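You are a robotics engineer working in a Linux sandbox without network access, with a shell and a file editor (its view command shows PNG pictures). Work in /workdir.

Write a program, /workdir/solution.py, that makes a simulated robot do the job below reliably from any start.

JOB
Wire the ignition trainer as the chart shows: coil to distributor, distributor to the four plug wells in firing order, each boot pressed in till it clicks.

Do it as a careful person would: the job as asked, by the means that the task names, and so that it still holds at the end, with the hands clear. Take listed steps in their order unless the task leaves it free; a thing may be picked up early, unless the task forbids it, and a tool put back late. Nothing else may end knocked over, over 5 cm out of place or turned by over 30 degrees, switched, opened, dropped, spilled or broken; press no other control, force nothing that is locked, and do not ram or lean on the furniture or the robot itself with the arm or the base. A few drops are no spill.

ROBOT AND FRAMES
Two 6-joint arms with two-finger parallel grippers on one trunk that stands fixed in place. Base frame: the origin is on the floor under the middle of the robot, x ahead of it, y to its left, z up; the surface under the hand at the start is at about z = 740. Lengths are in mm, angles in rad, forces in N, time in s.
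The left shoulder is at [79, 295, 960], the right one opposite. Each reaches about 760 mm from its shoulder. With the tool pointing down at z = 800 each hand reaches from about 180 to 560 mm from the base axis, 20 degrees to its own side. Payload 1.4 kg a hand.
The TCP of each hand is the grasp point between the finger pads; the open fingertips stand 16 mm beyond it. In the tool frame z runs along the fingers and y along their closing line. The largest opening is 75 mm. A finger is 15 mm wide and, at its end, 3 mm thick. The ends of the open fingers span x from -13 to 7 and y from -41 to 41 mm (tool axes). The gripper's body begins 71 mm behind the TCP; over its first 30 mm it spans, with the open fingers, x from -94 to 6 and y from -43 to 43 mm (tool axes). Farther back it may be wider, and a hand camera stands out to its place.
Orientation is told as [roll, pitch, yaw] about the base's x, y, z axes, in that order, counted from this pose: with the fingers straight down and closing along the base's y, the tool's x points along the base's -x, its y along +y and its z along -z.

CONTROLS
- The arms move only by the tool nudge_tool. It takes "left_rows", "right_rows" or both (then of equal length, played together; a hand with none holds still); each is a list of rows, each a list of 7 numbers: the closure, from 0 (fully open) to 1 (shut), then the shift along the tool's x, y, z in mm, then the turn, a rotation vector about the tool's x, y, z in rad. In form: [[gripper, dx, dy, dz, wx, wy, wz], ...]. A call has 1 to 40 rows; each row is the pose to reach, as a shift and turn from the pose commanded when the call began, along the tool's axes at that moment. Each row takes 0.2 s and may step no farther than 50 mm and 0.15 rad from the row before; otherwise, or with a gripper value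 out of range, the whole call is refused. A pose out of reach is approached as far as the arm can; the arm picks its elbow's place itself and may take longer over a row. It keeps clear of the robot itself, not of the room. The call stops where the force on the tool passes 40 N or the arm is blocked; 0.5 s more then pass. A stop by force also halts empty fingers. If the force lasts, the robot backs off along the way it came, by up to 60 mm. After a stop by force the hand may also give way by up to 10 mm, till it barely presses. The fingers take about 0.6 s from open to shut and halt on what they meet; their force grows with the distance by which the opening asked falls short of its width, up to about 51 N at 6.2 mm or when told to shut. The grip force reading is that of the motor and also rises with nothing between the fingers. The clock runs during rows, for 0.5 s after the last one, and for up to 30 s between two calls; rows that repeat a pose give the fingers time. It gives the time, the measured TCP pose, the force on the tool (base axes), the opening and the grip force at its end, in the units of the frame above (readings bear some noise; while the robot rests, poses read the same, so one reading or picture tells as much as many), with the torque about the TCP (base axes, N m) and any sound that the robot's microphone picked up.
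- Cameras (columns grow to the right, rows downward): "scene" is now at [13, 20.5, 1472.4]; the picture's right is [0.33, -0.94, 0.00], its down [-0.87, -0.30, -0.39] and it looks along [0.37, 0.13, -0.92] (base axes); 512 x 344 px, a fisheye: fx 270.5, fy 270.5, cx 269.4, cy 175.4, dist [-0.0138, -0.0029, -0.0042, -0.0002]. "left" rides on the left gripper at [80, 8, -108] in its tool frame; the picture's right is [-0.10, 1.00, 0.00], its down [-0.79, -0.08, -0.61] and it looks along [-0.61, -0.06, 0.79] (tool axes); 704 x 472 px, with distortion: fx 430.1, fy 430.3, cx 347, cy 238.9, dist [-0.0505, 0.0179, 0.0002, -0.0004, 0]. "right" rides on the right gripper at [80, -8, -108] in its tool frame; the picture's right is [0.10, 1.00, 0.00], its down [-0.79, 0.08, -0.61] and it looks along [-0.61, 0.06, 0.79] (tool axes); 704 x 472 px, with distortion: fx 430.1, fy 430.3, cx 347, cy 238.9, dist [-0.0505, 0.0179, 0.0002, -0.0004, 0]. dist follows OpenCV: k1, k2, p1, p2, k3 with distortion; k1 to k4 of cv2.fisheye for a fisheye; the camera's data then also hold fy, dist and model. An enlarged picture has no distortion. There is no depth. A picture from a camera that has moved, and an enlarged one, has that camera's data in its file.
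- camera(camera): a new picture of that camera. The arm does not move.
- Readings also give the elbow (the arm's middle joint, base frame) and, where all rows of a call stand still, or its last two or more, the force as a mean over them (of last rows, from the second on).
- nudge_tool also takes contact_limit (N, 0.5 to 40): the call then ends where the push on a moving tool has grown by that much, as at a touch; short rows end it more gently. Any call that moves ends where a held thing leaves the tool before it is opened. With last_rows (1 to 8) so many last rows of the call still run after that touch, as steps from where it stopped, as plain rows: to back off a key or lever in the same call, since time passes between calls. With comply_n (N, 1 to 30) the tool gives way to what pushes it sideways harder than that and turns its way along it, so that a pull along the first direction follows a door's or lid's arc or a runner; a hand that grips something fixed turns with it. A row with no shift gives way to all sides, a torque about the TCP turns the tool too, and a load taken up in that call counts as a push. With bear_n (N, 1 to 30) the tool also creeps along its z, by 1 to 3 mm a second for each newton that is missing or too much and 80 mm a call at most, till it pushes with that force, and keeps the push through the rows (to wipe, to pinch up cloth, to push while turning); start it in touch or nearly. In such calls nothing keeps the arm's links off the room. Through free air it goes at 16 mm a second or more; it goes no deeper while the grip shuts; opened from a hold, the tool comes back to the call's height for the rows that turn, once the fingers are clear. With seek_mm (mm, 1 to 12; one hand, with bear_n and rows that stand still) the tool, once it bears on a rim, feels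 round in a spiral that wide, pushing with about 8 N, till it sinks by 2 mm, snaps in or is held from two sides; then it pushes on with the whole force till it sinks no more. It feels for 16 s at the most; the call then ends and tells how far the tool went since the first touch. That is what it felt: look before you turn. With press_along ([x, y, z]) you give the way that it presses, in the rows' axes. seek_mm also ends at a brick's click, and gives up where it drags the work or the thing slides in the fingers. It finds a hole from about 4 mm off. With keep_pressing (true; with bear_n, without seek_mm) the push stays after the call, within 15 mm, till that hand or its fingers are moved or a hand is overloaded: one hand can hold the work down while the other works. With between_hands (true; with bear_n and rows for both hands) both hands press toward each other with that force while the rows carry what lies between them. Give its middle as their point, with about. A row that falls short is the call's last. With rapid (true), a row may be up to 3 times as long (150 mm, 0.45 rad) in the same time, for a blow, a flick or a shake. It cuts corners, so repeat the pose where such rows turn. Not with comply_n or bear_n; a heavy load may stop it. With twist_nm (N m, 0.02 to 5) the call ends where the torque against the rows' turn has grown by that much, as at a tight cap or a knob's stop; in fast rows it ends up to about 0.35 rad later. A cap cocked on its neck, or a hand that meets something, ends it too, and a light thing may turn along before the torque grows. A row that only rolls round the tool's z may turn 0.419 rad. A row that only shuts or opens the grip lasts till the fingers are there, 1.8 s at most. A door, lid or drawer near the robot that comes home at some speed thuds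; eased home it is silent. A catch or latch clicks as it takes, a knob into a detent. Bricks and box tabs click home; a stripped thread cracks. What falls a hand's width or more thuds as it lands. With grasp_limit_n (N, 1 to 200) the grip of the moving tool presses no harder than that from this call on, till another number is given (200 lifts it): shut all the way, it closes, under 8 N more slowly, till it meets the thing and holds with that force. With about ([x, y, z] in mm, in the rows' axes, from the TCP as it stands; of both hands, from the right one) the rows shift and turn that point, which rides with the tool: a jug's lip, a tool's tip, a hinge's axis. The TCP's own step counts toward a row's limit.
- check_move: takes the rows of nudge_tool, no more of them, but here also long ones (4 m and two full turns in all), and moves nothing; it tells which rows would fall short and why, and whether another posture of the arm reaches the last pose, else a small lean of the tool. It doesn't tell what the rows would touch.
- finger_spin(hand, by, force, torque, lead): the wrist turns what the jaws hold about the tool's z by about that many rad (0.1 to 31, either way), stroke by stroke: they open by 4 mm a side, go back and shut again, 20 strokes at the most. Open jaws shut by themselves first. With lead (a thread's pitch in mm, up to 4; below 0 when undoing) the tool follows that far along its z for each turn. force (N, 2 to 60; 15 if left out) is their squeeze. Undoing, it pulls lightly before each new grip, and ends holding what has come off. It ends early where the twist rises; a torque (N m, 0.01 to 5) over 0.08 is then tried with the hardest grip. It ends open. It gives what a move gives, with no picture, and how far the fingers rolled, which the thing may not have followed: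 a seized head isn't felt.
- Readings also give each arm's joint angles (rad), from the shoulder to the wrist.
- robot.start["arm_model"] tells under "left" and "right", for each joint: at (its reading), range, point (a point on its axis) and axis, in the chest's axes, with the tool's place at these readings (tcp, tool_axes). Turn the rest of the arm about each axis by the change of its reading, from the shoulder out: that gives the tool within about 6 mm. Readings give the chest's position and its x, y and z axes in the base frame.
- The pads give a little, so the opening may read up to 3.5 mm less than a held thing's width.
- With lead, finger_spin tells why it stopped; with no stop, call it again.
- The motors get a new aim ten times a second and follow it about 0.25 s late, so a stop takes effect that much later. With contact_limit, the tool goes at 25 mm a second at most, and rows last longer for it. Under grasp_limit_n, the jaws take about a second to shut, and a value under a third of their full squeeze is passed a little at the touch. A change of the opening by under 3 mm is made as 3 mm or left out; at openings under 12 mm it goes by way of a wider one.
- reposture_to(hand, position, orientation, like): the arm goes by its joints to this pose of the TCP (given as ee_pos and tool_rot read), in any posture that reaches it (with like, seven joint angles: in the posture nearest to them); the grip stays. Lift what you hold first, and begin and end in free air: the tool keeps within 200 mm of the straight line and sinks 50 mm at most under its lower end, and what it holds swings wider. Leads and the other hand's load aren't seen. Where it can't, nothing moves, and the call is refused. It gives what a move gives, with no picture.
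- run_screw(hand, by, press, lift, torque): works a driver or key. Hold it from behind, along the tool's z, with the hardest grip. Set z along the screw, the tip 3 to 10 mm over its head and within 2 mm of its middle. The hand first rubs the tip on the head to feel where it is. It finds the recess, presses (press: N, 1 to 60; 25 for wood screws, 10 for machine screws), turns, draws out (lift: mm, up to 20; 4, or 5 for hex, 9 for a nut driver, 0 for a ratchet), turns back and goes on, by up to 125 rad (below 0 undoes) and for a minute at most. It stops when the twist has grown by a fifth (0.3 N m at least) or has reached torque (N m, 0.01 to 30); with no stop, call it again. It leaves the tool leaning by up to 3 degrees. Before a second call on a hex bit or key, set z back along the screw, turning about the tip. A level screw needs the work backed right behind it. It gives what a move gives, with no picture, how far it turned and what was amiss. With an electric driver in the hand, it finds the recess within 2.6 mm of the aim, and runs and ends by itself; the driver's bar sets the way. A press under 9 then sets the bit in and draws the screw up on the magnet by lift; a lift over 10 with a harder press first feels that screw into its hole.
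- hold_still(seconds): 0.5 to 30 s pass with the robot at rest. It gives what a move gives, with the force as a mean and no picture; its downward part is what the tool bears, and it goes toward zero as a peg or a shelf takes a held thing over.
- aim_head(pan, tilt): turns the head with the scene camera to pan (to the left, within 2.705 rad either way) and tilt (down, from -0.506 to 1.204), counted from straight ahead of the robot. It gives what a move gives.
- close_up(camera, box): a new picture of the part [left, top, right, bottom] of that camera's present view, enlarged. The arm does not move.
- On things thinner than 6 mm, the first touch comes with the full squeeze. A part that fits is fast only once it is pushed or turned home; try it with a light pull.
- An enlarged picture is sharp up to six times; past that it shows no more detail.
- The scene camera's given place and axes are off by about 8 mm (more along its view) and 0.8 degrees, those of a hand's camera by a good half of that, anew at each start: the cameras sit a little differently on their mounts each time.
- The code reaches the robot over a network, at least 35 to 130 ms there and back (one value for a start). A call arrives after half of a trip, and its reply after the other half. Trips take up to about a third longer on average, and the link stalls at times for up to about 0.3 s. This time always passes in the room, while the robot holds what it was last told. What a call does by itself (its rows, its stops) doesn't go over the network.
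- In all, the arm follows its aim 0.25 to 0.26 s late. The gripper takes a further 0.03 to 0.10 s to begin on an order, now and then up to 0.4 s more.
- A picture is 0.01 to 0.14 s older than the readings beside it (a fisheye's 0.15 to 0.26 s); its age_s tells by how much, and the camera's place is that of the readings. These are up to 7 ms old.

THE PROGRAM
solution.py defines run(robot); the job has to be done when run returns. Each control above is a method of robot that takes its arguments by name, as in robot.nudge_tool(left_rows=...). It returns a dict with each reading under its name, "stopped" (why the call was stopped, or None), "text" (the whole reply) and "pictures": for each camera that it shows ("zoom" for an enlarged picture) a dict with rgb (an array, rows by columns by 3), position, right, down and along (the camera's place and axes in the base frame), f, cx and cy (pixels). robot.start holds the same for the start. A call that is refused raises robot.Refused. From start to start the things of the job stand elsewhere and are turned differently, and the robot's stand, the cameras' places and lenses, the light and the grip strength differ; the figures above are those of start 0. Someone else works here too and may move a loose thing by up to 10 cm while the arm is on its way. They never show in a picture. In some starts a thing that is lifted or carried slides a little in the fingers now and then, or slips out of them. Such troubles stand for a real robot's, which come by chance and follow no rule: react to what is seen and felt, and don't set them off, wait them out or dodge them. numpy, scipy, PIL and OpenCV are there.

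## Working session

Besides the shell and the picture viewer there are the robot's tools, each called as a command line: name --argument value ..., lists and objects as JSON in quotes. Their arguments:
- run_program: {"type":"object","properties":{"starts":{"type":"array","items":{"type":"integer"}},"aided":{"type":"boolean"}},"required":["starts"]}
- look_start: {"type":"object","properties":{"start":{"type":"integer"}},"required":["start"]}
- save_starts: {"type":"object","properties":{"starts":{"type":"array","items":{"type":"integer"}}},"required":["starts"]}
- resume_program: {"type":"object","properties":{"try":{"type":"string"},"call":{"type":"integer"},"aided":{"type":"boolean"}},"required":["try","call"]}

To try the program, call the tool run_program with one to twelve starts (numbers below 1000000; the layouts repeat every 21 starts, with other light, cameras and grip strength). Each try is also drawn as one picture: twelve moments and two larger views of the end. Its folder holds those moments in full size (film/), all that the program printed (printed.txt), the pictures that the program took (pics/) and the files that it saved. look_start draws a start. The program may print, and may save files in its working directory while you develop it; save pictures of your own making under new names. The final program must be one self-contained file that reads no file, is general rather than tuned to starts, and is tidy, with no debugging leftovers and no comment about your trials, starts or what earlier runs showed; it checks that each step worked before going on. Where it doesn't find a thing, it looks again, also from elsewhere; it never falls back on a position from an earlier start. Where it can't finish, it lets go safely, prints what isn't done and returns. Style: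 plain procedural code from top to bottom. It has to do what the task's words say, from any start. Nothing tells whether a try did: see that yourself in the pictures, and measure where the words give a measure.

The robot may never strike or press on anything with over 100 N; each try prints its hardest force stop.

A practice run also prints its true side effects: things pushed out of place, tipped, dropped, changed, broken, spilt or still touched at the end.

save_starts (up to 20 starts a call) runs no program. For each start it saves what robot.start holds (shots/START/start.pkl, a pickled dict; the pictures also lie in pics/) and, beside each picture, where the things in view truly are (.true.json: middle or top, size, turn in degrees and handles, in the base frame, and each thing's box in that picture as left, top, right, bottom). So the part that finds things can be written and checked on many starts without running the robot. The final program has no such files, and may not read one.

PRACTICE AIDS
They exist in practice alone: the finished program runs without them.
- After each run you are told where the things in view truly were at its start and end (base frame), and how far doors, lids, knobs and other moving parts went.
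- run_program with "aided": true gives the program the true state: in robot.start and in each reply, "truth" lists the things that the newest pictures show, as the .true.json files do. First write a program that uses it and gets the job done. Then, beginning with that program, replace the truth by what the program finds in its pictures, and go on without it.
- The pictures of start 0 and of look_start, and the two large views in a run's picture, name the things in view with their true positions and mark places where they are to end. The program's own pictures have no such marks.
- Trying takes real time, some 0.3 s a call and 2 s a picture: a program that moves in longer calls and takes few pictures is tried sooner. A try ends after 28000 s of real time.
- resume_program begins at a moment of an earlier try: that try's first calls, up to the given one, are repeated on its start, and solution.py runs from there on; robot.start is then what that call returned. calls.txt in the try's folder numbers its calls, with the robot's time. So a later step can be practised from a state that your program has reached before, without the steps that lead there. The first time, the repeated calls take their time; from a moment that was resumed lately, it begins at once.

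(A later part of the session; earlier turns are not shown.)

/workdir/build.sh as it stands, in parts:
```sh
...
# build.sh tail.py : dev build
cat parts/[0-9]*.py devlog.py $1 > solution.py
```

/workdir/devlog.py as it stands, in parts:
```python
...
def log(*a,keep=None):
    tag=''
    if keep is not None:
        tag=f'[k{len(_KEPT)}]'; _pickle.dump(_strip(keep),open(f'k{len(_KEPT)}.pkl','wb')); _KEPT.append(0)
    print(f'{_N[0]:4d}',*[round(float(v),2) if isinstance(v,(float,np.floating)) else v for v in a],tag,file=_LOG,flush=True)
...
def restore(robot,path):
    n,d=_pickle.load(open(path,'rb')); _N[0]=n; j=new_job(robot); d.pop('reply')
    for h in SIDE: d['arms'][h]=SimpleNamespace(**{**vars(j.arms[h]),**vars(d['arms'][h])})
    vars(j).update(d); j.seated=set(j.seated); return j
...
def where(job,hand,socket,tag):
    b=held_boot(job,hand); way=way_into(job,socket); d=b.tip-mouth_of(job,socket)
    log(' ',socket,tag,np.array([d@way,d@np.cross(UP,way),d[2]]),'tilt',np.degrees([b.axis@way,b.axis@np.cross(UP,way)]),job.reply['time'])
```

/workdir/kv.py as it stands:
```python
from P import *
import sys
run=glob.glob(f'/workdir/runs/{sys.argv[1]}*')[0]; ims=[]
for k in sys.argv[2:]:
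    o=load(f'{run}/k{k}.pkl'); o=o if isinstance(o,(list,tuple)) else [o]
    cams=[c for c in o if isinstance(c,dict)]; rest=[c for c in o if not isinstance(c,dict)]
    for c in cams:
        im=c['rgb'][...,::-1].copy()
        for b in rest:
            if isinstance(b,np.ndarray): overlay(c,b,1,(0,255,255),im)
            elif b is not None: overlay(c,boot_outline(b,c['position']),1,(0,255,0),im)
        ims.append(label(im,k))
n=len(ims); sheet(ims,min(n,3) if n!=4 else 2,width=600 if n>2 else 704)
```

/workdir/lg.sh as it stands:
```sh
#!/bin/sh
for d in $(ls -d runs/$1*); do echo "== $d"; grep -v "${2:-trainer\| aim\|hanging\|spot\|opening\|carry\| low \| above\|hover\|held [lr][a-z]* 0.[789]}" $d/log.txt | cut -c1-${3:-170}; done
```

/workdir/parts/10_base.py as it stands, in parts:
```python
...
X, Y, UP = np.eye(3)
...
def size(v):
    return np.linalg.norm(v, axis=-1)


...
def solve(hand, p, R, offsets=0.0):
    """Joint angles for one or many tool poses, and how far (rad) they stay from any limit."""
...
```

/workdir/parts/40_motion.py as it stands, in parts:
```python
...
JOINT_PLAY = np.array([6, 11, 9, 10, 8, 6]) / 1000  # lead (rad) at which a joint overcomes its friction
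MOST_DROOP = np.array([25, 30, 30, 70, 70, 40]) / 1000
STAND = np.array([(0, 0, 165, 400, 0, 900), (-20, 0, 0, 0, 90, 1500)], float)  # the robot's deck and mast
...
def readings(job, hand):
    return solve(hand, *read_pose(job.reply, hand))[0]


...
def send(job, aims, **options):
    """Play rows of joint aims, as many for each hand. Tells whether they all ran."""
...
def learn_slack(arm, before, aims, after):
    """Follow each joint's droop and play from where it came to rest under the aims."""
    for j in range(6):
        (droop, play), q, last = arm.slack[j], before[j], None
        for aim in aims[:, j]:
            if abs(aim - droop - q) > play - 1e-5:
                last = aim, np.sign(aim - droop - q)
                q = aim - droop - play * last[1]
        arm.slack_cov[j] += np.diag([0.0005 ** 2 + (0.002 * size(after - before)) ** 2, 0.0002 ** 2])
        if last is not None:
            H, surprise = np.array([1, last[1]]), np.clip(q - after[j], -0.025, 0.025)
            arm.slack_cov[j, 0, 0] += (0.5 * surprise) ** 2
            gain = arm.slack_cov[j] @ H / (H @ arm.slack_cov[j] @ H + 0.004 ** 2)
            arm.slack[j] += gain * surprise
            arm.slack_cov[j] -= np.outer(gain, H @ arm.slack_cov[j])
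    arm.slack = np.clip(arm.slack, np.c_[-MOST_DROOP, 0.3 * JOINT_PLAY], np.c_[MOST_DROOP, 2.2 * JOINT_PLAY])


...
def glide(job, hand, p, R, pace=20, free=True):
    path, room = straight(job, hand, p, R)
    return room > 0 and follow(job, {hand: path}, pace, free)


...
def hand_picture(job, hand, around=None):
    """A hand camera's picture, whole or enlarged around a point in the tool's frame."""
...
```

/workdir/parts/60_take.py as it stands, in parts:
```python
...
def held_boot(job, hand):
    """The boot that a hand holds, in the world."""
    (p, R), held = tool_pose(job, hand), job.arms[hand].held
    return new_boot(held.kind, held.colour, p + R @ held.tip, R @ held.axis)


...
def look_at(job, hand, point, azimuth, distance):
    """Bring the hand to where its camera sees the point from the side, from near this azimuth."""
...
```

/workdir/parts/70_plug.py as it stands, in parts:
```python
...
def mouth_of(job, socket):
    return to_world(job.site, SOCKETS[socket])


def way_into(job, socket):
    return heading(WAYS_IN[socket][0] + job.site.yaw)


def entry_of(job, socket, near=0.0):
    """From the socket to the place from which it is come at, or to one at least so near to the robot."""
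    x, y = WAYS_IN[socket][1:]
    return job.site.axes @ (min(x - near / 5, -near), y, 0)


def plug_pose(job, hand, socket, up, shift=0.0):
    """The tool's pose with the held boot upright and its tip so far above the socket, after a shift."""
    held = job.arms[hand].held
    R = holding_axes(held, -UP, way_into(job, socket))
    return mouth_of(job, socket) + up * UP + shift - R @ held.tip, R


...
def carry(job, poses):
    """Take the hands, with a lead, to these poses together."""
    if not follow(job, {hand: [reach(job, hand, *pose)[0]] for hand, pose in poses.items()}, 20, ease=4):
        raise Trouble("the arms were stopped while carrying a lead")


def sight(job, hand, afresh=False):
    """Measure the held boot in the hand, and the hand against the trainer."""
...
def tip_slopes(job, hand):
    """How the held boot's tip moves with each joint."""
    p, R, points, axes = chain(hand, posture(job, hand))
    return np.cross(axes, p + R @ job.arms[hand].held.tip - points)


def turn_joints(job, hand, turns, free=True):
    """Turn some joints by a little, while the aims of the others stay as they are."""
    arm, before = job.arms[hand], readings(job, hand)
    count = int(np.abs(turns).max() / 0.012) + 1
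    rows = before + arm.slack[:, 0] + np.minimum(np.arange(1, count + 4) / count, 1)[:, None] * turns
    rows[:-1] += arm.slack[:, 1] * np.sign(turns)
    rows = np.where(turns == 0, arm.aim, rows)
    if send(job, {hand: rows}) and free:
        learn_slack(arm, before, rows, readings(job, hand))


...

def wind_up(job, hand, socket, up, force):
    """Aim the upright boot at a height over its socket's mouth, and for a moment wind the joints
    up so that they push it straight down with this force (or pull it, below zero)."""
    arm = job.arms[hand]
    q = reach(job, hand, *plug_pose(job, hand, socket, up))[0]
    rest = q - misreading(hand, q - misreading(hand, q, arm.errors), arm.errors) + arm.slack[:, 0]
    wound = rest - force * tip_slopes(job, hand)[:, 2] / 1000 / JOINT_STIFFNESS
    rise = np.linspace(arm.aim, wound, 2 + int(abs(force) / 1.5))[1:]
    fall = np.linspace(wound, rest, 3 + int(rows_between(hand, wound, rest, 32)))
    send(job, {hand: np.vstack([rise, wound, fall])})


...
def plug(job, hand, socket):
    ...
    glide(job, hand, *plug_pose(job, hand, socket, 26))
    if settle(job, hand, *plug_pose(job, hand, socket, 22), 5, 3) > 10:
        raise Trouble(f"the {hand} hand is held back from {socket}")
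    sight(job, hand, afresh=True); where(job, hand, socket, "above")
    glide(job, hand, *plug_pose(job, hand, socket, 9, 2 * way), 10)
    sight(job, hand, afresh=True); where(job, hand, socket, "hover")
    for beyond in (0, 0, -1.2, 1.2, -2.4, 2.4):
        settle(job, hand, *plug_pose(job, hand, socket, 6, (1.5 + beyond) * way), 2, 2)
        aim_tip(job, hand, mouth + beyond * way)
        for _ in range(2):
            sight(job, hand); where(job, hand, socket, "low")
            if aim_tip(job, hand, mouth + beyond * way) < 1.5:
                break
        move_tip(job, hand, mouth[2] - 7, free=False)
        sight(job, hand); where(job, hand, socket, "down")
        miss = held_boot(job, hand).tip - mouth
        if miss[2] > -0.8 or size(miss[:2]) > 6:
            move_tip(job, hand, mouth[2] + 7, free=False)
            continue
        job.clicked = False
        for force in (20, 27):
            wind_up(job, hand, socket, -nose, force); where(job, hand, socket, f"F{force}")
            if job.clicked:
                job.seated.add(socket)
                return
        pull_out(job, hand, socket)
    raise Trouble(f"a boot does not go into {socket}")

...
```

View /workdir/v/m.png

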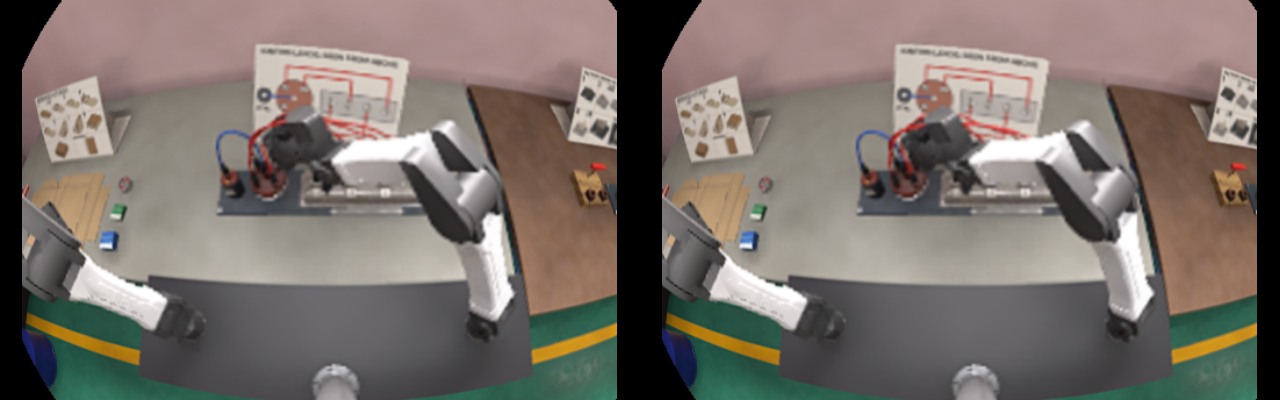

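```bash
cd /workdir; cat res.sh build.sh
python - <<'E'
import re
s=open('devlog.py').read()
s=s.replace("np.degrees([b.axis@way,b.axis@np.cross(UP,way)]),job.reply['time'])","np.degrees([b.axis@way,b.axis@np.cross(UP,way)]).round(1),'wind',np.round(1000*(job.arms[hand].aim-readings(job,hand))).astype(int),'droop',np.round(1000*job.arms[hand].slack[:,0]).astype(int),round(job.reply['time']))")
open('devlog.py','w').write(s)
s=open('parts/40_motion.py').read()
s=s.replace("""    arm.slack = np.clip(arm.slack, np.c_[-MOST_DROOP""","""    wound, play = aims[-1] - after, 1.2 * arm.slack[:, 1]
    arm.slack[:, 0] = np.clip(arm.slack[:, 0], wound - play, wound + play)
    arm.slack = np.clip(arm.slack, np.c_[-MOST_DROOP""")
s=s.replace("MOST_DROOP = np.array([25, 30, 30, 70, 70, 40]) / 1000","MOST_DROOP = np.array([40, 50, 50, 130, 130, 80]) / 1000")
open('parts/40_motion.py','w').write(s)
E
cat > tail.py <<'E'
def main(robot):
    job=restore(robot,'/workdir/runs/035_start0/cp_fronttower2.pkl')
    hand,socket='right','tower 2'
    mouth, way = mouth_of(job, socket), way_into(job, socket)
    def side(tag):
        log(tag,job.reply['right_contact_force'],keep=hand_picture(job,'left'))
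    look_at(job,'left',mouth+40*UP-50*way,-0.5,300)
    side('ready')
    carry(job, {hand: plug_pose(job, hand, socket, 28, entry_of(job, socket))}); where(job,hand,socket,'entry'); side('entry')
    job.arms[hand].socket = socket
    glide(job, hand, *plug_pose(job, hand, socket, 26)); where(job,hand,socket,'in'); side('in')
    for k in range(3):
        glide(job, hand, *plug_pose(job, hand, socket, 22),10); where(job,hand,socket,'22')
    sight(job, hand, afresh=True); where(job, hand, socket, "above")
    for up in (15,9,9,6,6,3,3):
        glide(job, hand, *plug_pose(job, hand, socket, up),10); where(job,hand,socket,str(up))
        if up in (9,3): sight(job, hand); where(job, hand, socket, "seen")
    side('low')
    log(keep=hand_picture(job,'right'))
E
./build.sh tail.py
```

```text
#!/bin/sh
# res.sh RUN CP : build a dev program that resumes from a checkpoint
f=$(ls /workdir/runs/$1*/cp_$2*.pkl | head -1)
cat > tail.py <<EOT
def main(robot):
    robot=_Spy(robot); job=restore(robot,'$f')
    ${3:-wire_all(job)}
EOT
./build.sh tail.py; python -c "
import pickle;print('$f',pickle.load(open('$f','rb'))[0])"; python -m py_compile solution.py
#!/bin/sh
# build.sh tail.py : dev build
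cat parts/[0-9]*.py devlog.py $1 > solution.py
```

resume_program --try "035_start0" --call 93

```text
start 0: the program ran to its end; ended at 179 s after 2 calls; force stops 1, the hardest at 41 N; side effects: ig coil b is still touched; ig coil lead is still touched; picture: runs/036_start0/film.png
truly, at the start (base frame, mm): blue coil lead middle [303.0, 210.0, 745.0]; short boot middle [275.0, 355.0, 749.0], turned 11.0 degrees; short boot middle [331.0, 65.0, 749.0], turned -170.0 degrees; shortest red lead middle [343.0, -200.0, 745.0]; short boot middle [338.0, -33.0, 749.0], turned 3.0 degrees; long boot middle [350.0, -378.0, 749.0], turned -178.0 degrees; short red lead middle [272.0, 0.0, 747.0]; short boot middle [202.0, 198.0, 749.0], turned 13.0 degrees; long boot middle [298.0, -220.0, 749.0], turned -180.0 degrees; long red lead middle [251.0, -10.0, 744.0]; short boot middle [246.0, 262.0, 749.0], turned 2.0 degrees; long boot middle [255.0, -293.0, 749.0], turned -179.0 degrees; longest red lead middle [216.0, 82.0, 744.0]; short boot middle [220.0, 404.0, 749.0], turned 144.0 degrees; long boot middle [212.0, -251.0, 749.0], turned -1.0 degrees; wiring chart middle [676.0, 24.0, 873.0], turned -102.0 degrees
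truly, at the end (base frame, mm): blue coil lead middle [449.0, 194.0, 936.0]; short boot middle [445.0, 272.0, 853.0], turned -32.0 degrees; short boot middle [453.0, 145.0, 868.0], turned -129.0 degrees; shortest red lead middle [343.0, -200.0, 745.0]; short boot middle [338.0, -33.0, 749.0], turned 3.0 degrees; short red lead middle [272.0, 0.0, 747.0]; short boot middle [202.0, 198.0, 749.0], turned 13.0 degrees; long boot middle [298.0, -220.0, 749.0], turned -180.0 degrees; long red lead middle [251.0, -10.0, 744.0]; short boot middle [246.0, 263.0, 749.0], turned 4.0 degrees; longest red lead middle [216.0, 82.0, 744.0]; short boot middle [220.0, 404.0, 749.0], turned 144.0 degrees; long boot middle [212.0, -251.0, 749.0], turned -1.0 degrees; wiring chart middle [676.0, 24.0, 873.0], turned -102.0 degrees
truly, parts that move: brown kit box left front ear turns from 90 (shut) to 0 (open) degrees: -0 at the start, -0 to -0 on the way, -0 at the end
The left arm stays as it is: it found no way there; nothing moved
EXCEPTION
```

resume_program --try "035_start0" --call 483

```text
start 0: the program ran to its end; ended at 858 s after 24 calls; force stops 0; side effects: ig two a is still touched; ig one lead is still touched; ig two lead is still touched; picture: runs/037_start0/film.png
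truly, at the start (base frame, mm): blue coil lead middle [303.0, 210.0, 745.0]; short boot middle [275.0, 355.0, 749.0], turned 11.0 degrees; short boot middle [331.0, 65.0, 749.0], turned -170.0 degrees; shortest red lead middle [343.0, -200.0, 745.0]; short boot middle [338.0, -33.0, 749.0], turned 3.0 degrees; long boot middle [350.0, -378.0, 749.0], turned -178.0 degrees; short red lead middle [272.0, 0.0, 747.0]; short boot middle [202.0, 198.0, 749.0], turned 13.0 degrees; long boot middle [298.0, -220.0, 749.0], turned -180.0 degrees; long red lead middle [251.0, -10.0, 744.0]; short boot middle [246.0, 262.0, 749.0], turned 2.0 degrees; long boot middle [255.0, -293.0, 749.0], turned -179.0 degrees; longest red lead middle [216.0, 82.0, 744.0]; short boot middle [220.0, 404.0, 749.0], turned 144.0 degrees; long boot middle [212.0, -251.0, 749.0], turned -1.0 degrees; wiring chart middle [676.0, 24.0, 873.0], turned -102.0 degrees
truly, at the end (base frame, mm): blue coil lead middle [459.0, 230.0, 933.0]; short boot middle [445.0, 277.0, 851.0], turned -27.0 degrees; short boot middle [446.0, 173.0, 857.0], turned -128.0 degrees; shortest red lead middle [462.0, 113.0, 914.0]; short boot middle [421.0, 149.0, 843.0], turned -37.0 degrees; long boot middle [445.0, 47.0, 812.0], turned -126.0 degrees; short red lead middle [467.0, 53.0, 950.0]; short boot middle [473.0, 150.0, 865.0], turned 9.0 degrees; long boot middle [445.0, -41.0, 812.0], turned -130.0 degrees; long red lead middle [469.0, 47.0, 945.0]; short boot middle [420.0, 197.0, 843.0], turned 60.0 degrees; long boot middle [446.0, -127.0, 820.0], turned -145.0 degrees; longest red lead middle [452.0, 1.0, 963.0]; short boot middle [470.0, 198.0, 843.0], turned 89.0 degrees; long boot middle [445.0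, -217.0, 812.0], turned -152.0 degrees; wiring chart middle [676.0, 24.0, 873.0], turned -102.0 degrees
```

```bash
cd /workdir; ./lg.sh 037 "zzzz" 190
```

```text
== runs/037_start0
 483 ready [0.8, 1.9, 0.8] [k0]
 483   tower 2 entry [-113.21   43.49   29.06] tilt [0.2 0.1] wind [-2  1 -2  2  7  1] droop [-1 -1 -2  0  4  0] 839 
 483 entry [-2.9, -2.8, -0.4] [k1]
 483   tower 2 in [-8.84  1.48 14.62] tilt [-2.2  0.5] wind [ -1  -2 -15 -25   3  -2] droop [ -1  -1 -12 -22   4  -1] 842 
 483 in [-1.4, -1.3, -2.3] [k2]
 483   tower 2 22 [-3.97  0.39 13.64] tilt [-1.6  0.3] wind [ -1 -10  -9 -44   1  -3] droop [ -1  -7 -11 -42   4  -1] 843 
 483   tower 2 22 [-3.16 -0.62 13.84] tilt [-1.1  0.2] wind [  1 -17 -13 -48   5  -1] droop [ -1 -13 -12 -46   4  -1] 844 
 483   tower 2 22 [-2.94 -0.36 14.74] tilt [-1.   0.1] wind [  0 -22 -15 -51   4   0] droop [ -1 -18 -13 -48   4  -1] 846 
 483 held right 0.94 [33.28  0.37 21.19] 65.08 0.01 0.0 16.3 [k3]
 483 trainer 0.33 [0. 0. 0.] [k4]
 483   tower 2 above [-2.95 -0.41 14.75] tilt [-0.9  0.4] wind [  0 -22 -15 -51   4   0] droop [ -1 -18 -13 -48   4  -1] 846 
 483   tower 2 15 [-1.87  0.51 15.05] tilt [-0.2  0.1] wind [ -1 -13 -18 -53   2  -3] droop [ -1 -16 -15 -50   4  -2] 848 
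 483   tower 2 9 [ 0.14 -0.72 14.25] tilt [ 0.4 -0.1] wind [  1  -4 -16 -54   6   0] droop [ -1  -8 -15 -52   4  -2] 849 
 483 held right 0.93 [33.23  0.37 21.26] 65.03 0.01 0.0 16.3 
 483 trainer 0.32 [0. 0. 0.] [k5]
 483   tower 2 seen [ 0.22 -0.72 14.26] tilt [ 0.4 -0.1] wind [  1  -4 -16 -54   6   0] droop [ -1  -8 -15 -52   4  -2] 849 
 483   tower 2 9 [ 1.62 -0.94 12.74] tilt [ 0.6 -0.3] wind [ -1  -4 -15 -45   1   0] droop [ -1  -6 -15 -48   3  -1] 851 
 483 held right 0.94 [33.23  0.36 21.27] 65.06 0.01 0.0 16.3 
 483 trainer 0.42 [-1.96 -0.47 -0.07] [k6]
 483   tower 2 seen [ 0.12  0.38 12.67] tilt [ 0.6 -0.3] wind [ -1  -4 -15 -45   1   0] droop [ -1  -6 -15 -48   3  -1] 851 
 483   tower 2 6 [ 1.72  0.11 11.36] tilt [ 0.8 -0. ] wind [ -1   2 -17 -40   4  -2] droop [ -1  -1 -16 -48   3  -1] 853 
 483   tower 2 6 [ 3.24 -1.3  10.43] tilt [ 0.7 -0.1] wind [  0  -1  -8 -43   4  -1] droop [ -1  -1 -11 -46   3  -1] 854 
 483   tower 2 3 [ 5.38 -0.81 10.27] tilt [ 1.9 -0.3] wind [ -1   1 -13 -13   3  -1] droop [ -1   0 -12 -23   3  -1] 856 
 483 held right 0.93 [33.22  0.34 21.28] 65.05 0.01 0.0 16.3 
 483 trainer 0.44 [-0.5   0.14  0.14] [k7]
 483   tower 2 seen [ 5.22 -0.34 10.41] tilt [ 1.9 -0.4] wind [ -1   1 -13 -13   3  -1] droop [ -1   0 -12 -23   3  -1] 856 
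 483   tower 2 3 [ 4.31 -0.43  9.6 ] tilt [ 1.5 -0.3] wind [ -1   3 -13   0   5   0] droop [ -1   1 -12  -3   4  -1] 857 
 483 held right 0.92 [33.23  0.34 21.26] 64.99 0.01 0.0 16.3 
 483 trainer 0.31 [0. 0. 0.] [k8]
 483   tower 2 seen [ 4.29 -0.44  9.6 ] tilt [ 1.5 -0.2] wind [ -1   3 -13   0   5   0] droop [ -1   1 -12  -3   4  -1] 857 
 483 low [-0.7, -1.4, -1.3] [k9]
 483 [k10]
```

```bash
cd /workdir; python kv.py 037 1 2 9 10
```

```text
(no output)
```

View /workdir/v/m.png

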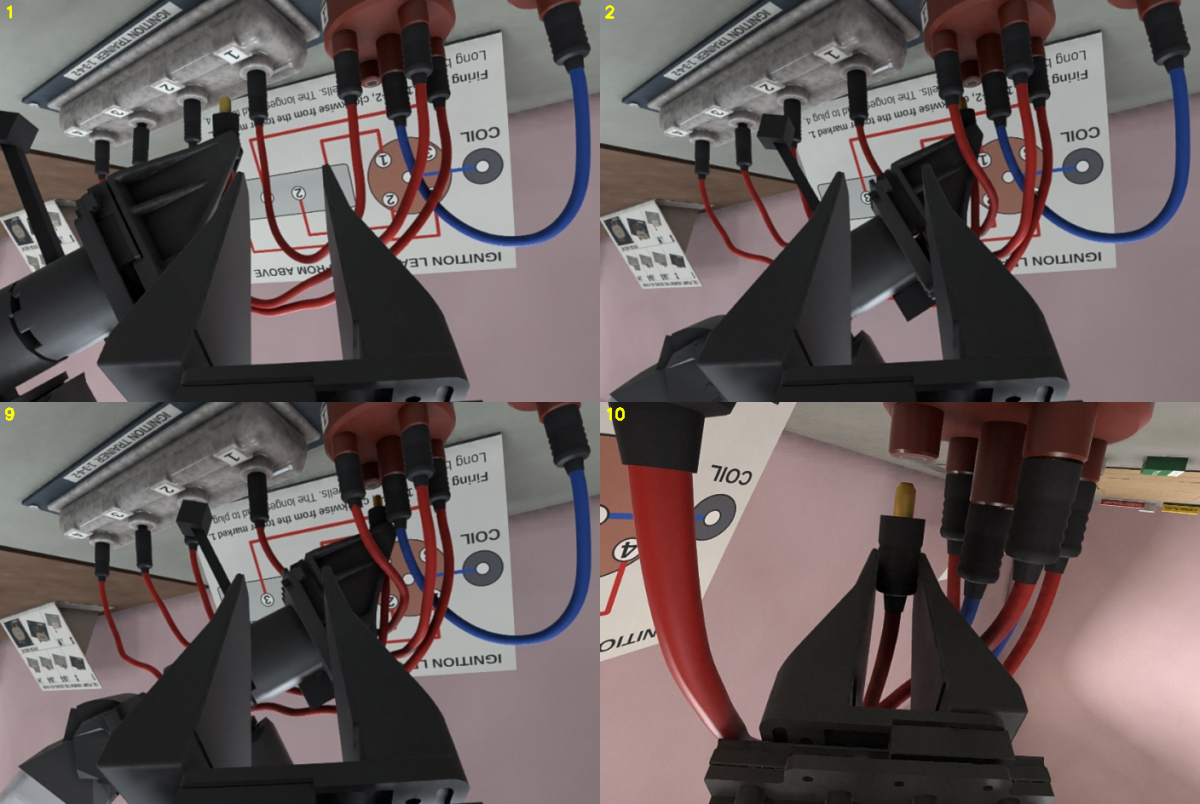

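```bash
cd /workdir
python - <<'E'
s=open('parts/40_motion.py').read()
s=s.replace("wound, play = aims[-1] - after, 1.2 * arm.slack[:, 1]","wound, play = aims[-1] - after, 1.1 * arm.slack[:, 1]")
open('parts/40_motion.py','w').write(s)
s=open('parts/70_plug.py').read()
a=s.index("def turn_joints"); b=s.index("def wind_up")
s=s[:a]+'''def turn_joints(job, hand, turns, spot):
    """Turn some joints by a little, while the aims of the others stay as they are.

    As long as the held boot's tip is clear above the spot, their slack is followed."""
    arm, before = job.arms[hand], readings(job, hand)
    count = int(np.abs(turns).max() / 0.012) + 1
    rows = before + arm.slack[:, 0] + np.minimum(np.arange(1, count + 4) / count, 1)[:, None] * turns
    rows[:-1] += arm.slack[:, 1] * np.sign(turns)
    rows = np.where(np.abs(turns) < 0.0016, arm.aim, rows)
    if send(job, {hand: rows}) and held_boot(job, hand).tip[2] > spot[2] + 0.7:
        learn_slack(arm, before, rows, readings(job, hand))


def turns_to(job, hand, goal):
    """The turns of the shoulder and the wrist that bring the held boot's tip to a goal nearby."""
    turns, joints = np.zeros(6), [1, 3, 4]
    turns[joints] = np.linalg.solve(tip_slopes(job, hand)[joints].T, goal - held_boot(job, hand).tip)
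    return turns


def move_tip(job, hand, spot, up):
    """With the shoulder alone, bring the held boot's tip to a height over the spot."""
    rise = spot[2] + up - held_boot(job, hand).tip[2]
    turn_joints(job, hand, np.eye(6)[1] * rise / tip_slopes(job, hand)[1, 2], spot)


def aim_tip(job, hand, spot):
    """Turn the wrist till the shoulder alone can lower the tip onto the spot. Tells by how much it was off."""
    misses = []
    for _ in range(5):
        turns = turns_to(job, hand, spot) * (0, 0, 0, 1, 1, 0)
        shift = turns @ tip_slopes(job, hand)
        misses.append(size(shift))
        if held_boot(job, hand).tip[2] + min(shift[2], 0) < spot[2] + 2:
            move_tip(job, hand, spot, 5 - min(shift[2], 0))
        elif misses[-1] > 0.7:
            turn_joints(job, hand, turns, spot)
        else:
            break
    log("aim", np.array(misses))
    return misses[0]


def find_bore(job, hand, socket, spot):
    """Lower the held boot's tip at the spot, step by step where cords drag on the hand. Tells if it sank in."""
    aim_tip(job, hand, spot)
    for _ in range(2):
        sight(job, hand); where(job, hand, socket, "low")
        if aim_tip(job, hand, spot) < 1.5:
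            break
    move_tip(job, hand, spot, -7)
    pushed = True
    for _ in range(14):
        sight(job, hand); where(job, hand, socket, "down")
        miss = held_boot(job, hand).tip - spot
        if miss[2] < -0.8:
            return size(miss[:2]) < 6
        over = size(miss[:2]) < 1.1 + 0.15 * miss[2]
        if over and pushed and miss[2] < 0.7:
            break
        pushed = over
        turn_joints(job, hand, turns_to(job, hand, spot + (miss[2] - (5 if over else 0.5)) * UP), spot)
    return False


'''+s[b:]
a=s.index("        aim_tip(job, hand, mouth + beyond * way)\n"); b=s.index("        job.clicked = False")
s=s[:a]+'''        if not find_bore(job, hand, socket, mouth + beyond * way):
            move_tip(job, hand, mouth, 7)
            continue
'''+s[b:]
open('parts/70_plug.py','w').write(s)
E
./res.sh 035 fronttower2 'plug(job,"right","tower 2"); let_go(job,"right",40,23); wire_all(job); withdraw(job,"right")'; sed -i 's/; wire_all(job); withdraw(job,"right")/; withdraw(job,"right"); wire_all(job); log(keep=scene_picture(job, mouth_of(job, "well 1") + 60 * UP, 110))/' tail.py; ./build.sh tail.py; cat tail.py
```

```text
/workdir/runs/035_start0/cp_fronttower2.pkl 483
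def main(robot):
    robot=_Spy(robot); job=restore(robot,'/workdir/runs/035_start0/cp_fronttower2.pkl')
    plug(job,"right","tower 2"); let_go(job,"right",40,23); withdraw(job,"right"); wire_all(job); log(keep=scene_picture(job, mouth_of(job, "well 1") + 60 * UP, 110))
```

resume_program --try "035_start0" --call 483

```text
start 0: the program ran to its end; ended at 939 s after 90 calls; force stops 0; side effects: none; picture: runs/038_start0/film.png
truly, at the start (base frame, mm): blue coil lead middle [303.0, 210.0, 745.0]; short boot middle [275.0, 355.0, 749.0], turned 11.0 degrees; short boot middle [331.0, 65.0, 749.0], turned -170.0 degrees; shortest red lead middle [343.0, -200.0, 745.0]; short boot middle [338.0, -33.0, 749.0], turned 3.0 degrees; long boot middle [350.0, -378.0, 749.0], turned -178.0 degrees; short red lead middle [272.0, 0.0, 747.0]; short boot middle [202.0, 198.0, 749.0], turned 13.0 degrees; long boot middle [298.0, -220.0, 749.0], turned -180.0 degrees; long red lead middle [251.0, -10.0, 744.0]; short boot middle [246.0, 262.0, 749.0], turned 2.0 degrees; long boot middle [255.0, -293.0, 749.0], turned -179.0 degrees; longest red lead middle [216.0, 82.0, 744.0]; short boot middle [220.0, 404.0, 749.0], turned 144.0 degrees; long boot middle [212.0, -251.0, 749.0], turned -1.0 degrees; wiring chart middle [676.0, 24.0, 873.0], turned -102.0 degrees
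truly, at the end (base frame, mm): blue coil lead middle [455.0, 229.0, 934.0]; short boot middle [445.0, 277.0, 851.0], turned -27.0 degrees; short boot middle [446.0, 173.0, 857.0], turned -129.0 degrees; shortest red lead middle [444.0, 103.0, 924.0]; short boot middle [420.0, 149.0, 844.0], turned -33.0 degrees; long boot middle [446.0, 47.0, 813.0], turned -125.0 degrees; short red lead middle [449.0, 47.0, 939.0]; short boot middle [469.0, 147.0, 843.0], turned 10.0 degrees; long boot middle [445.0, -41.0, 812.0], turned -130.0 degrees; long red lead middle [440.0, 35.0, 955.0]; short boot middle [421.0, 198.0, 843.0], turned 59.0 degrees; long boot middle [446.0, -128.0, 820.0], turned -146.0 degrees; longest red lead middle [437.0, -1.0, 962.0]; short boot middle [470.0, 198.0, 843.0], turned 88.0 degrees; long boot middle [445.0, -217.0, 812.0], turned -152.0 degrees; thermostat carton middle [275.0, 685.0, 754.0], turned -84.0 degrees
```

```bash
cd /workdir; ./lg.sh 038 "trainer\|held r" 170
```

```text
== runs/038_start0
 490   tower 2 above [-3.14  0.09 15.85] tilt [-0.7  0.5] wind [  1  -8 -21 -58   4  -1] droop [  0  -6 -12 -58   3  -1] 841 
 493   tower 2 hover [ 1.99 -0.16 12.63] tilt [ 1.  -0.1] wind [  0  -4 -15 -39   0  -3] droop [  0  -5 -13 -41   2  -1] 843 
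 500 aim [2.25 2.4  2.64 2.28 2.48] 
 501   tower 2 low [ 2.86 -1.47  9.48] tilt [ 0.5 -0.3] wind [ -1   5 -12  -8  -5  -2] droop [  0   2 -13 -11  -2  -1] 853 
 506 aim [2.39 2.25 1.48 1.14 1.52] 
 507   tower 2 low [ 2.15 -1.    9.11] tilt [ 0.1 -0.1] wind [ 1  4 -5 -1 -4 -1] droop [  0   2 -13  -4  -3  -1] 860 
 508 aim [1.06 0.65] 
 510   tower 2 down [ 3.98 -0.68  4.8 ] tilt [0.  0.1] wind [ 0 15 -3  9 -3 -2] droop [  0  12 -13  -2  -3  -1] 863 
 512   tower 2 down [ 2.52 -0.56  4.96] tilt [-0.3  0.1] wind [ 1  5 -4 20 -1 -1] droop [  0   8 -14  17  -3  -1] 866 
 514   tower 2 down [ 1.56 -0.66  4.86] tilt [-0.6  0.1] wind [ 1  6 -5 27 -3  0] droop [  0   7 -14  24  -3  -1] 868 
 516   tower 2 down [-0.36 -0.39  2.33] tilt [-1.2  0.2] wind [ 1 13 -4 16 -3  0] droop [  0  10 -14  19  -3  -1] 869 
 518   tower 2 down [ 2.75 -0.13 -0.03] tilt [3.1 0.7] wind [ 1 13 -3 23 -4  1] droop [  0  10 -14  19  -3  -1] 871 
 520   tower 2 down [ 2.09  0.12 -0.37] tilt [5.1 1. ] wind [ 0  5  0 27 -4  1] droop [  0  10 -14  19  -3  -1] 873 
 522   tower 2 down [ 0.36  0.28 -0.2 ] tilt [7.1 1.2] wind [ 1 11 -1 21 -3  1] droop [  0  10 -14  19  -3  -1] 875 
 524   tower 2 down [2.69 0.32 0.13] tilt [11.1  1.4] wind [ 1 17 -1 21 -2  1] droop [  0  10 -14  19  -3  -1] 876 
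 526   tower 2 down [2.26 0.31 0.22] tilt [10.5  1.3] wind [ 0  6 -2 37 -2  0] droop [  0  10 -14  19  -3  -1] 878 
 528   tower 2 down [2.08 0.3  0.23] tilt [10.3  1.3] wind [ 1  6 -1 34  3  1] droop [  0  10 -14  19  -3  -1] 880 
 530   tower 2 down [1.74 0.3  0.24] tilt [10.2  1.3] wind [ 0  7  0 29 -2  0] droop [  0  10 -14  19  -3  -1] 882 
 532   tower 2 down [1.56 0.27 0.26] tilt [10.2  1.3] wind [ 0  7  1 28 -1  0] droop [  0  10 -14  19  -3  -1] 884 
 534   tower 2 down [0.87 0.16 0.37] tilt [10.1  1.2] wind [ 0  9  1 24 -3 -1] droop [  0  10 -14  19  -3  -1] 886 
 536   tower 2 down [1.71 0.25 0.24] tilt [11.1  1.3] wind [ 2 17  0 28 -1 -1] droop [  0  10 -14  19  -3  -1] 887 
 545 aim [2.95 3.14 3.07 3.33 3.28] 
 546   tower 2 low [-2.49  0.3  -1.04] tilt [-2.1 -0.1] wind [  4 -12 -21  12  10 -28] droop [  2  -2 -19  18   8 -25] 901 
 551 aim [3.31 3.33 3.42 3.56 3.53] 
 552   tower 2 low [-1.89  1.26 -1.44] tilt [-2.1 -0.1] wind [  2 -13 -20  11  10 -27] droop [  2  -2 -19  18   8 -25] 908 
 557 aim [2.63 2.44 2.51 2.94 3.05] 
 559   tower 2 down [-1.86  1.05 -2.  ] tilt [-2.8 -0.2] wind [  3   6 -20   9  10 -27] droop [  2  -2 -19  18   8 -25] 917 
 560   ! nudge_tool None ['heard: snap'] 
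 560   tower 2 F20 [ -1.25   0.21 -10.71] tilt [-0.5 -0.1] wind [  3   1  -9  -6  12 -18] droop [  2  -2 -19  18   8 -25] 922 
 565 back True [-0.57  2.12  1.19] [-0.6, 0.5, -2.9] [k23]
 568 back True [ 7.13  4.72 14.55] [-2.5, -3.1, 0.4] [k24]
 571 back True [ 6.29  5.9  13.78] [-0.1, -0.8, -0.5] [k25]
 573 [k26]
```

```bash
cd /workdir; ./lg.sh 038 "tower 2\|aim" 120 | sed -n 9,50p; python kv.py 038 9 10 12 19 20 26
```

```text
 507 trainer 0.56 [-0.15 -0.15  0.04] [k5]
 510 held right 0.91 [33.18  0.4  21.23] 65.05 0.01 0.0 16.3 
 510 trainer 0.43 [ 1.42 -0.04  1.09] [k6]
 512 held right 0.9 [33.17  0.4  21.25] 65.07 0.01 0.0 16.3 
 512 trainer 0.4 [-0.68  0.31  0.44] [k7]
 514 held right 0.91 [33.21  0.39 21.16] 65.04 0.01 0.0 16.3 
 514 trainer 0.41 [ 0.19  0.33 -0.21] [k8]
 516 held right 0.9 [33.15  0.4  21.28] 64.98 0.01 0.0 16.3 
 516 trainer 0.41 [ 0.09 -0.25  0.14] [k9]
 518 held right 0.86 [31.68  0.61 22.96] 60.94 0.02 -0.0 16.3 
 518 trainer 0.44 [-0.14 -0.55 -0.44] [k10]
 520 held right 0.79 [30.93  0.66 23.59] 58.62 0.02 -0.0 16.3 
 520 trainer 0.48 [-0.21 -0.86 -0.32] [k11]
 522 held right 0.81 [30.22  0.77 24.7 ] 56.02 0.02 -0.0 16.3 
 522 trainer 0.43 [-0.95 -0.34  0.44] [k12]
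 524 held right 0.8 [28.87  0.86 25.93] 52.24 0.03 -0.01 16.3 
 524 trainer 0.44 [-0.12 -0.34  0.07] [k13]
 526 held right 0.8 [29.13  0.84 25.66] 52.78 0.03 -0.01 16.3 
 526 trainer 0.43 [-0.18  0.17 -0.2 ] [k14]
 528 held right 0.83 [29.23  0.82 25.54] 52.99 0.02 -0.01 16.3 
 528 trainer 0.41 [-0.1   0.07  0.05] [k15]
 530 held right 0.82 [29.25  0.82 25.52] 53.02 0.03 -0.01 16.3 
 530 trainer 0.44 [-0.06 -0.17 -0.27] [k16]
 532 held right 0.8 [29.25  0.82 25.51] 52.86 0.03 -0.0 16.3 
 532 trainer 0.4 [0.08 0.12 0.32] [k17]
 534 held right 0.79 [29.35  0.77 25.47] 52.83 0.02 -0.0 16.3 
 534 trainer 0.43 [ 0.05 -0.11 -0.09] [k18]
 536 held right 0.79 [29.02  0.78 25.77] 51.91 0.02 -0.0 16.3 
 536 trainer 0.42 [-0.71  0.92  0.6 ] [k19]
 546 held right 0.79 [29.78  0.34 26.22] 53.07 0.01 0.01 16.3 
 546 trainer 0.3 [0. 0. 0.] [k20]
 552 held right 0.81 [29.51  0.36 26.9 ] 53.07 0.01 0.0 16.3 
 552 trainer 0.29 [0. 0. 0.] [k21]
 559 held right 0.82 [29.43  0.36 27.41] 53.64 0.01 -0.0 16.3 
 559 trainer 0.33 [0. 0. 0.] [k22]
 560   ! nudge_tool None ['heard: snap'] 
 565 back True [-0.57  2.12  1.19] [-0.6, 0.5, -2.9] [k23]
 568 back True [ 7.13  4.72 14.55] [-2.5, -3.1, 0.4] [k24]
 571 back True [ 6.29  5.9  13.78] [-0.1, -0.8, -0.5] [k25]
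 573 [k26]
```

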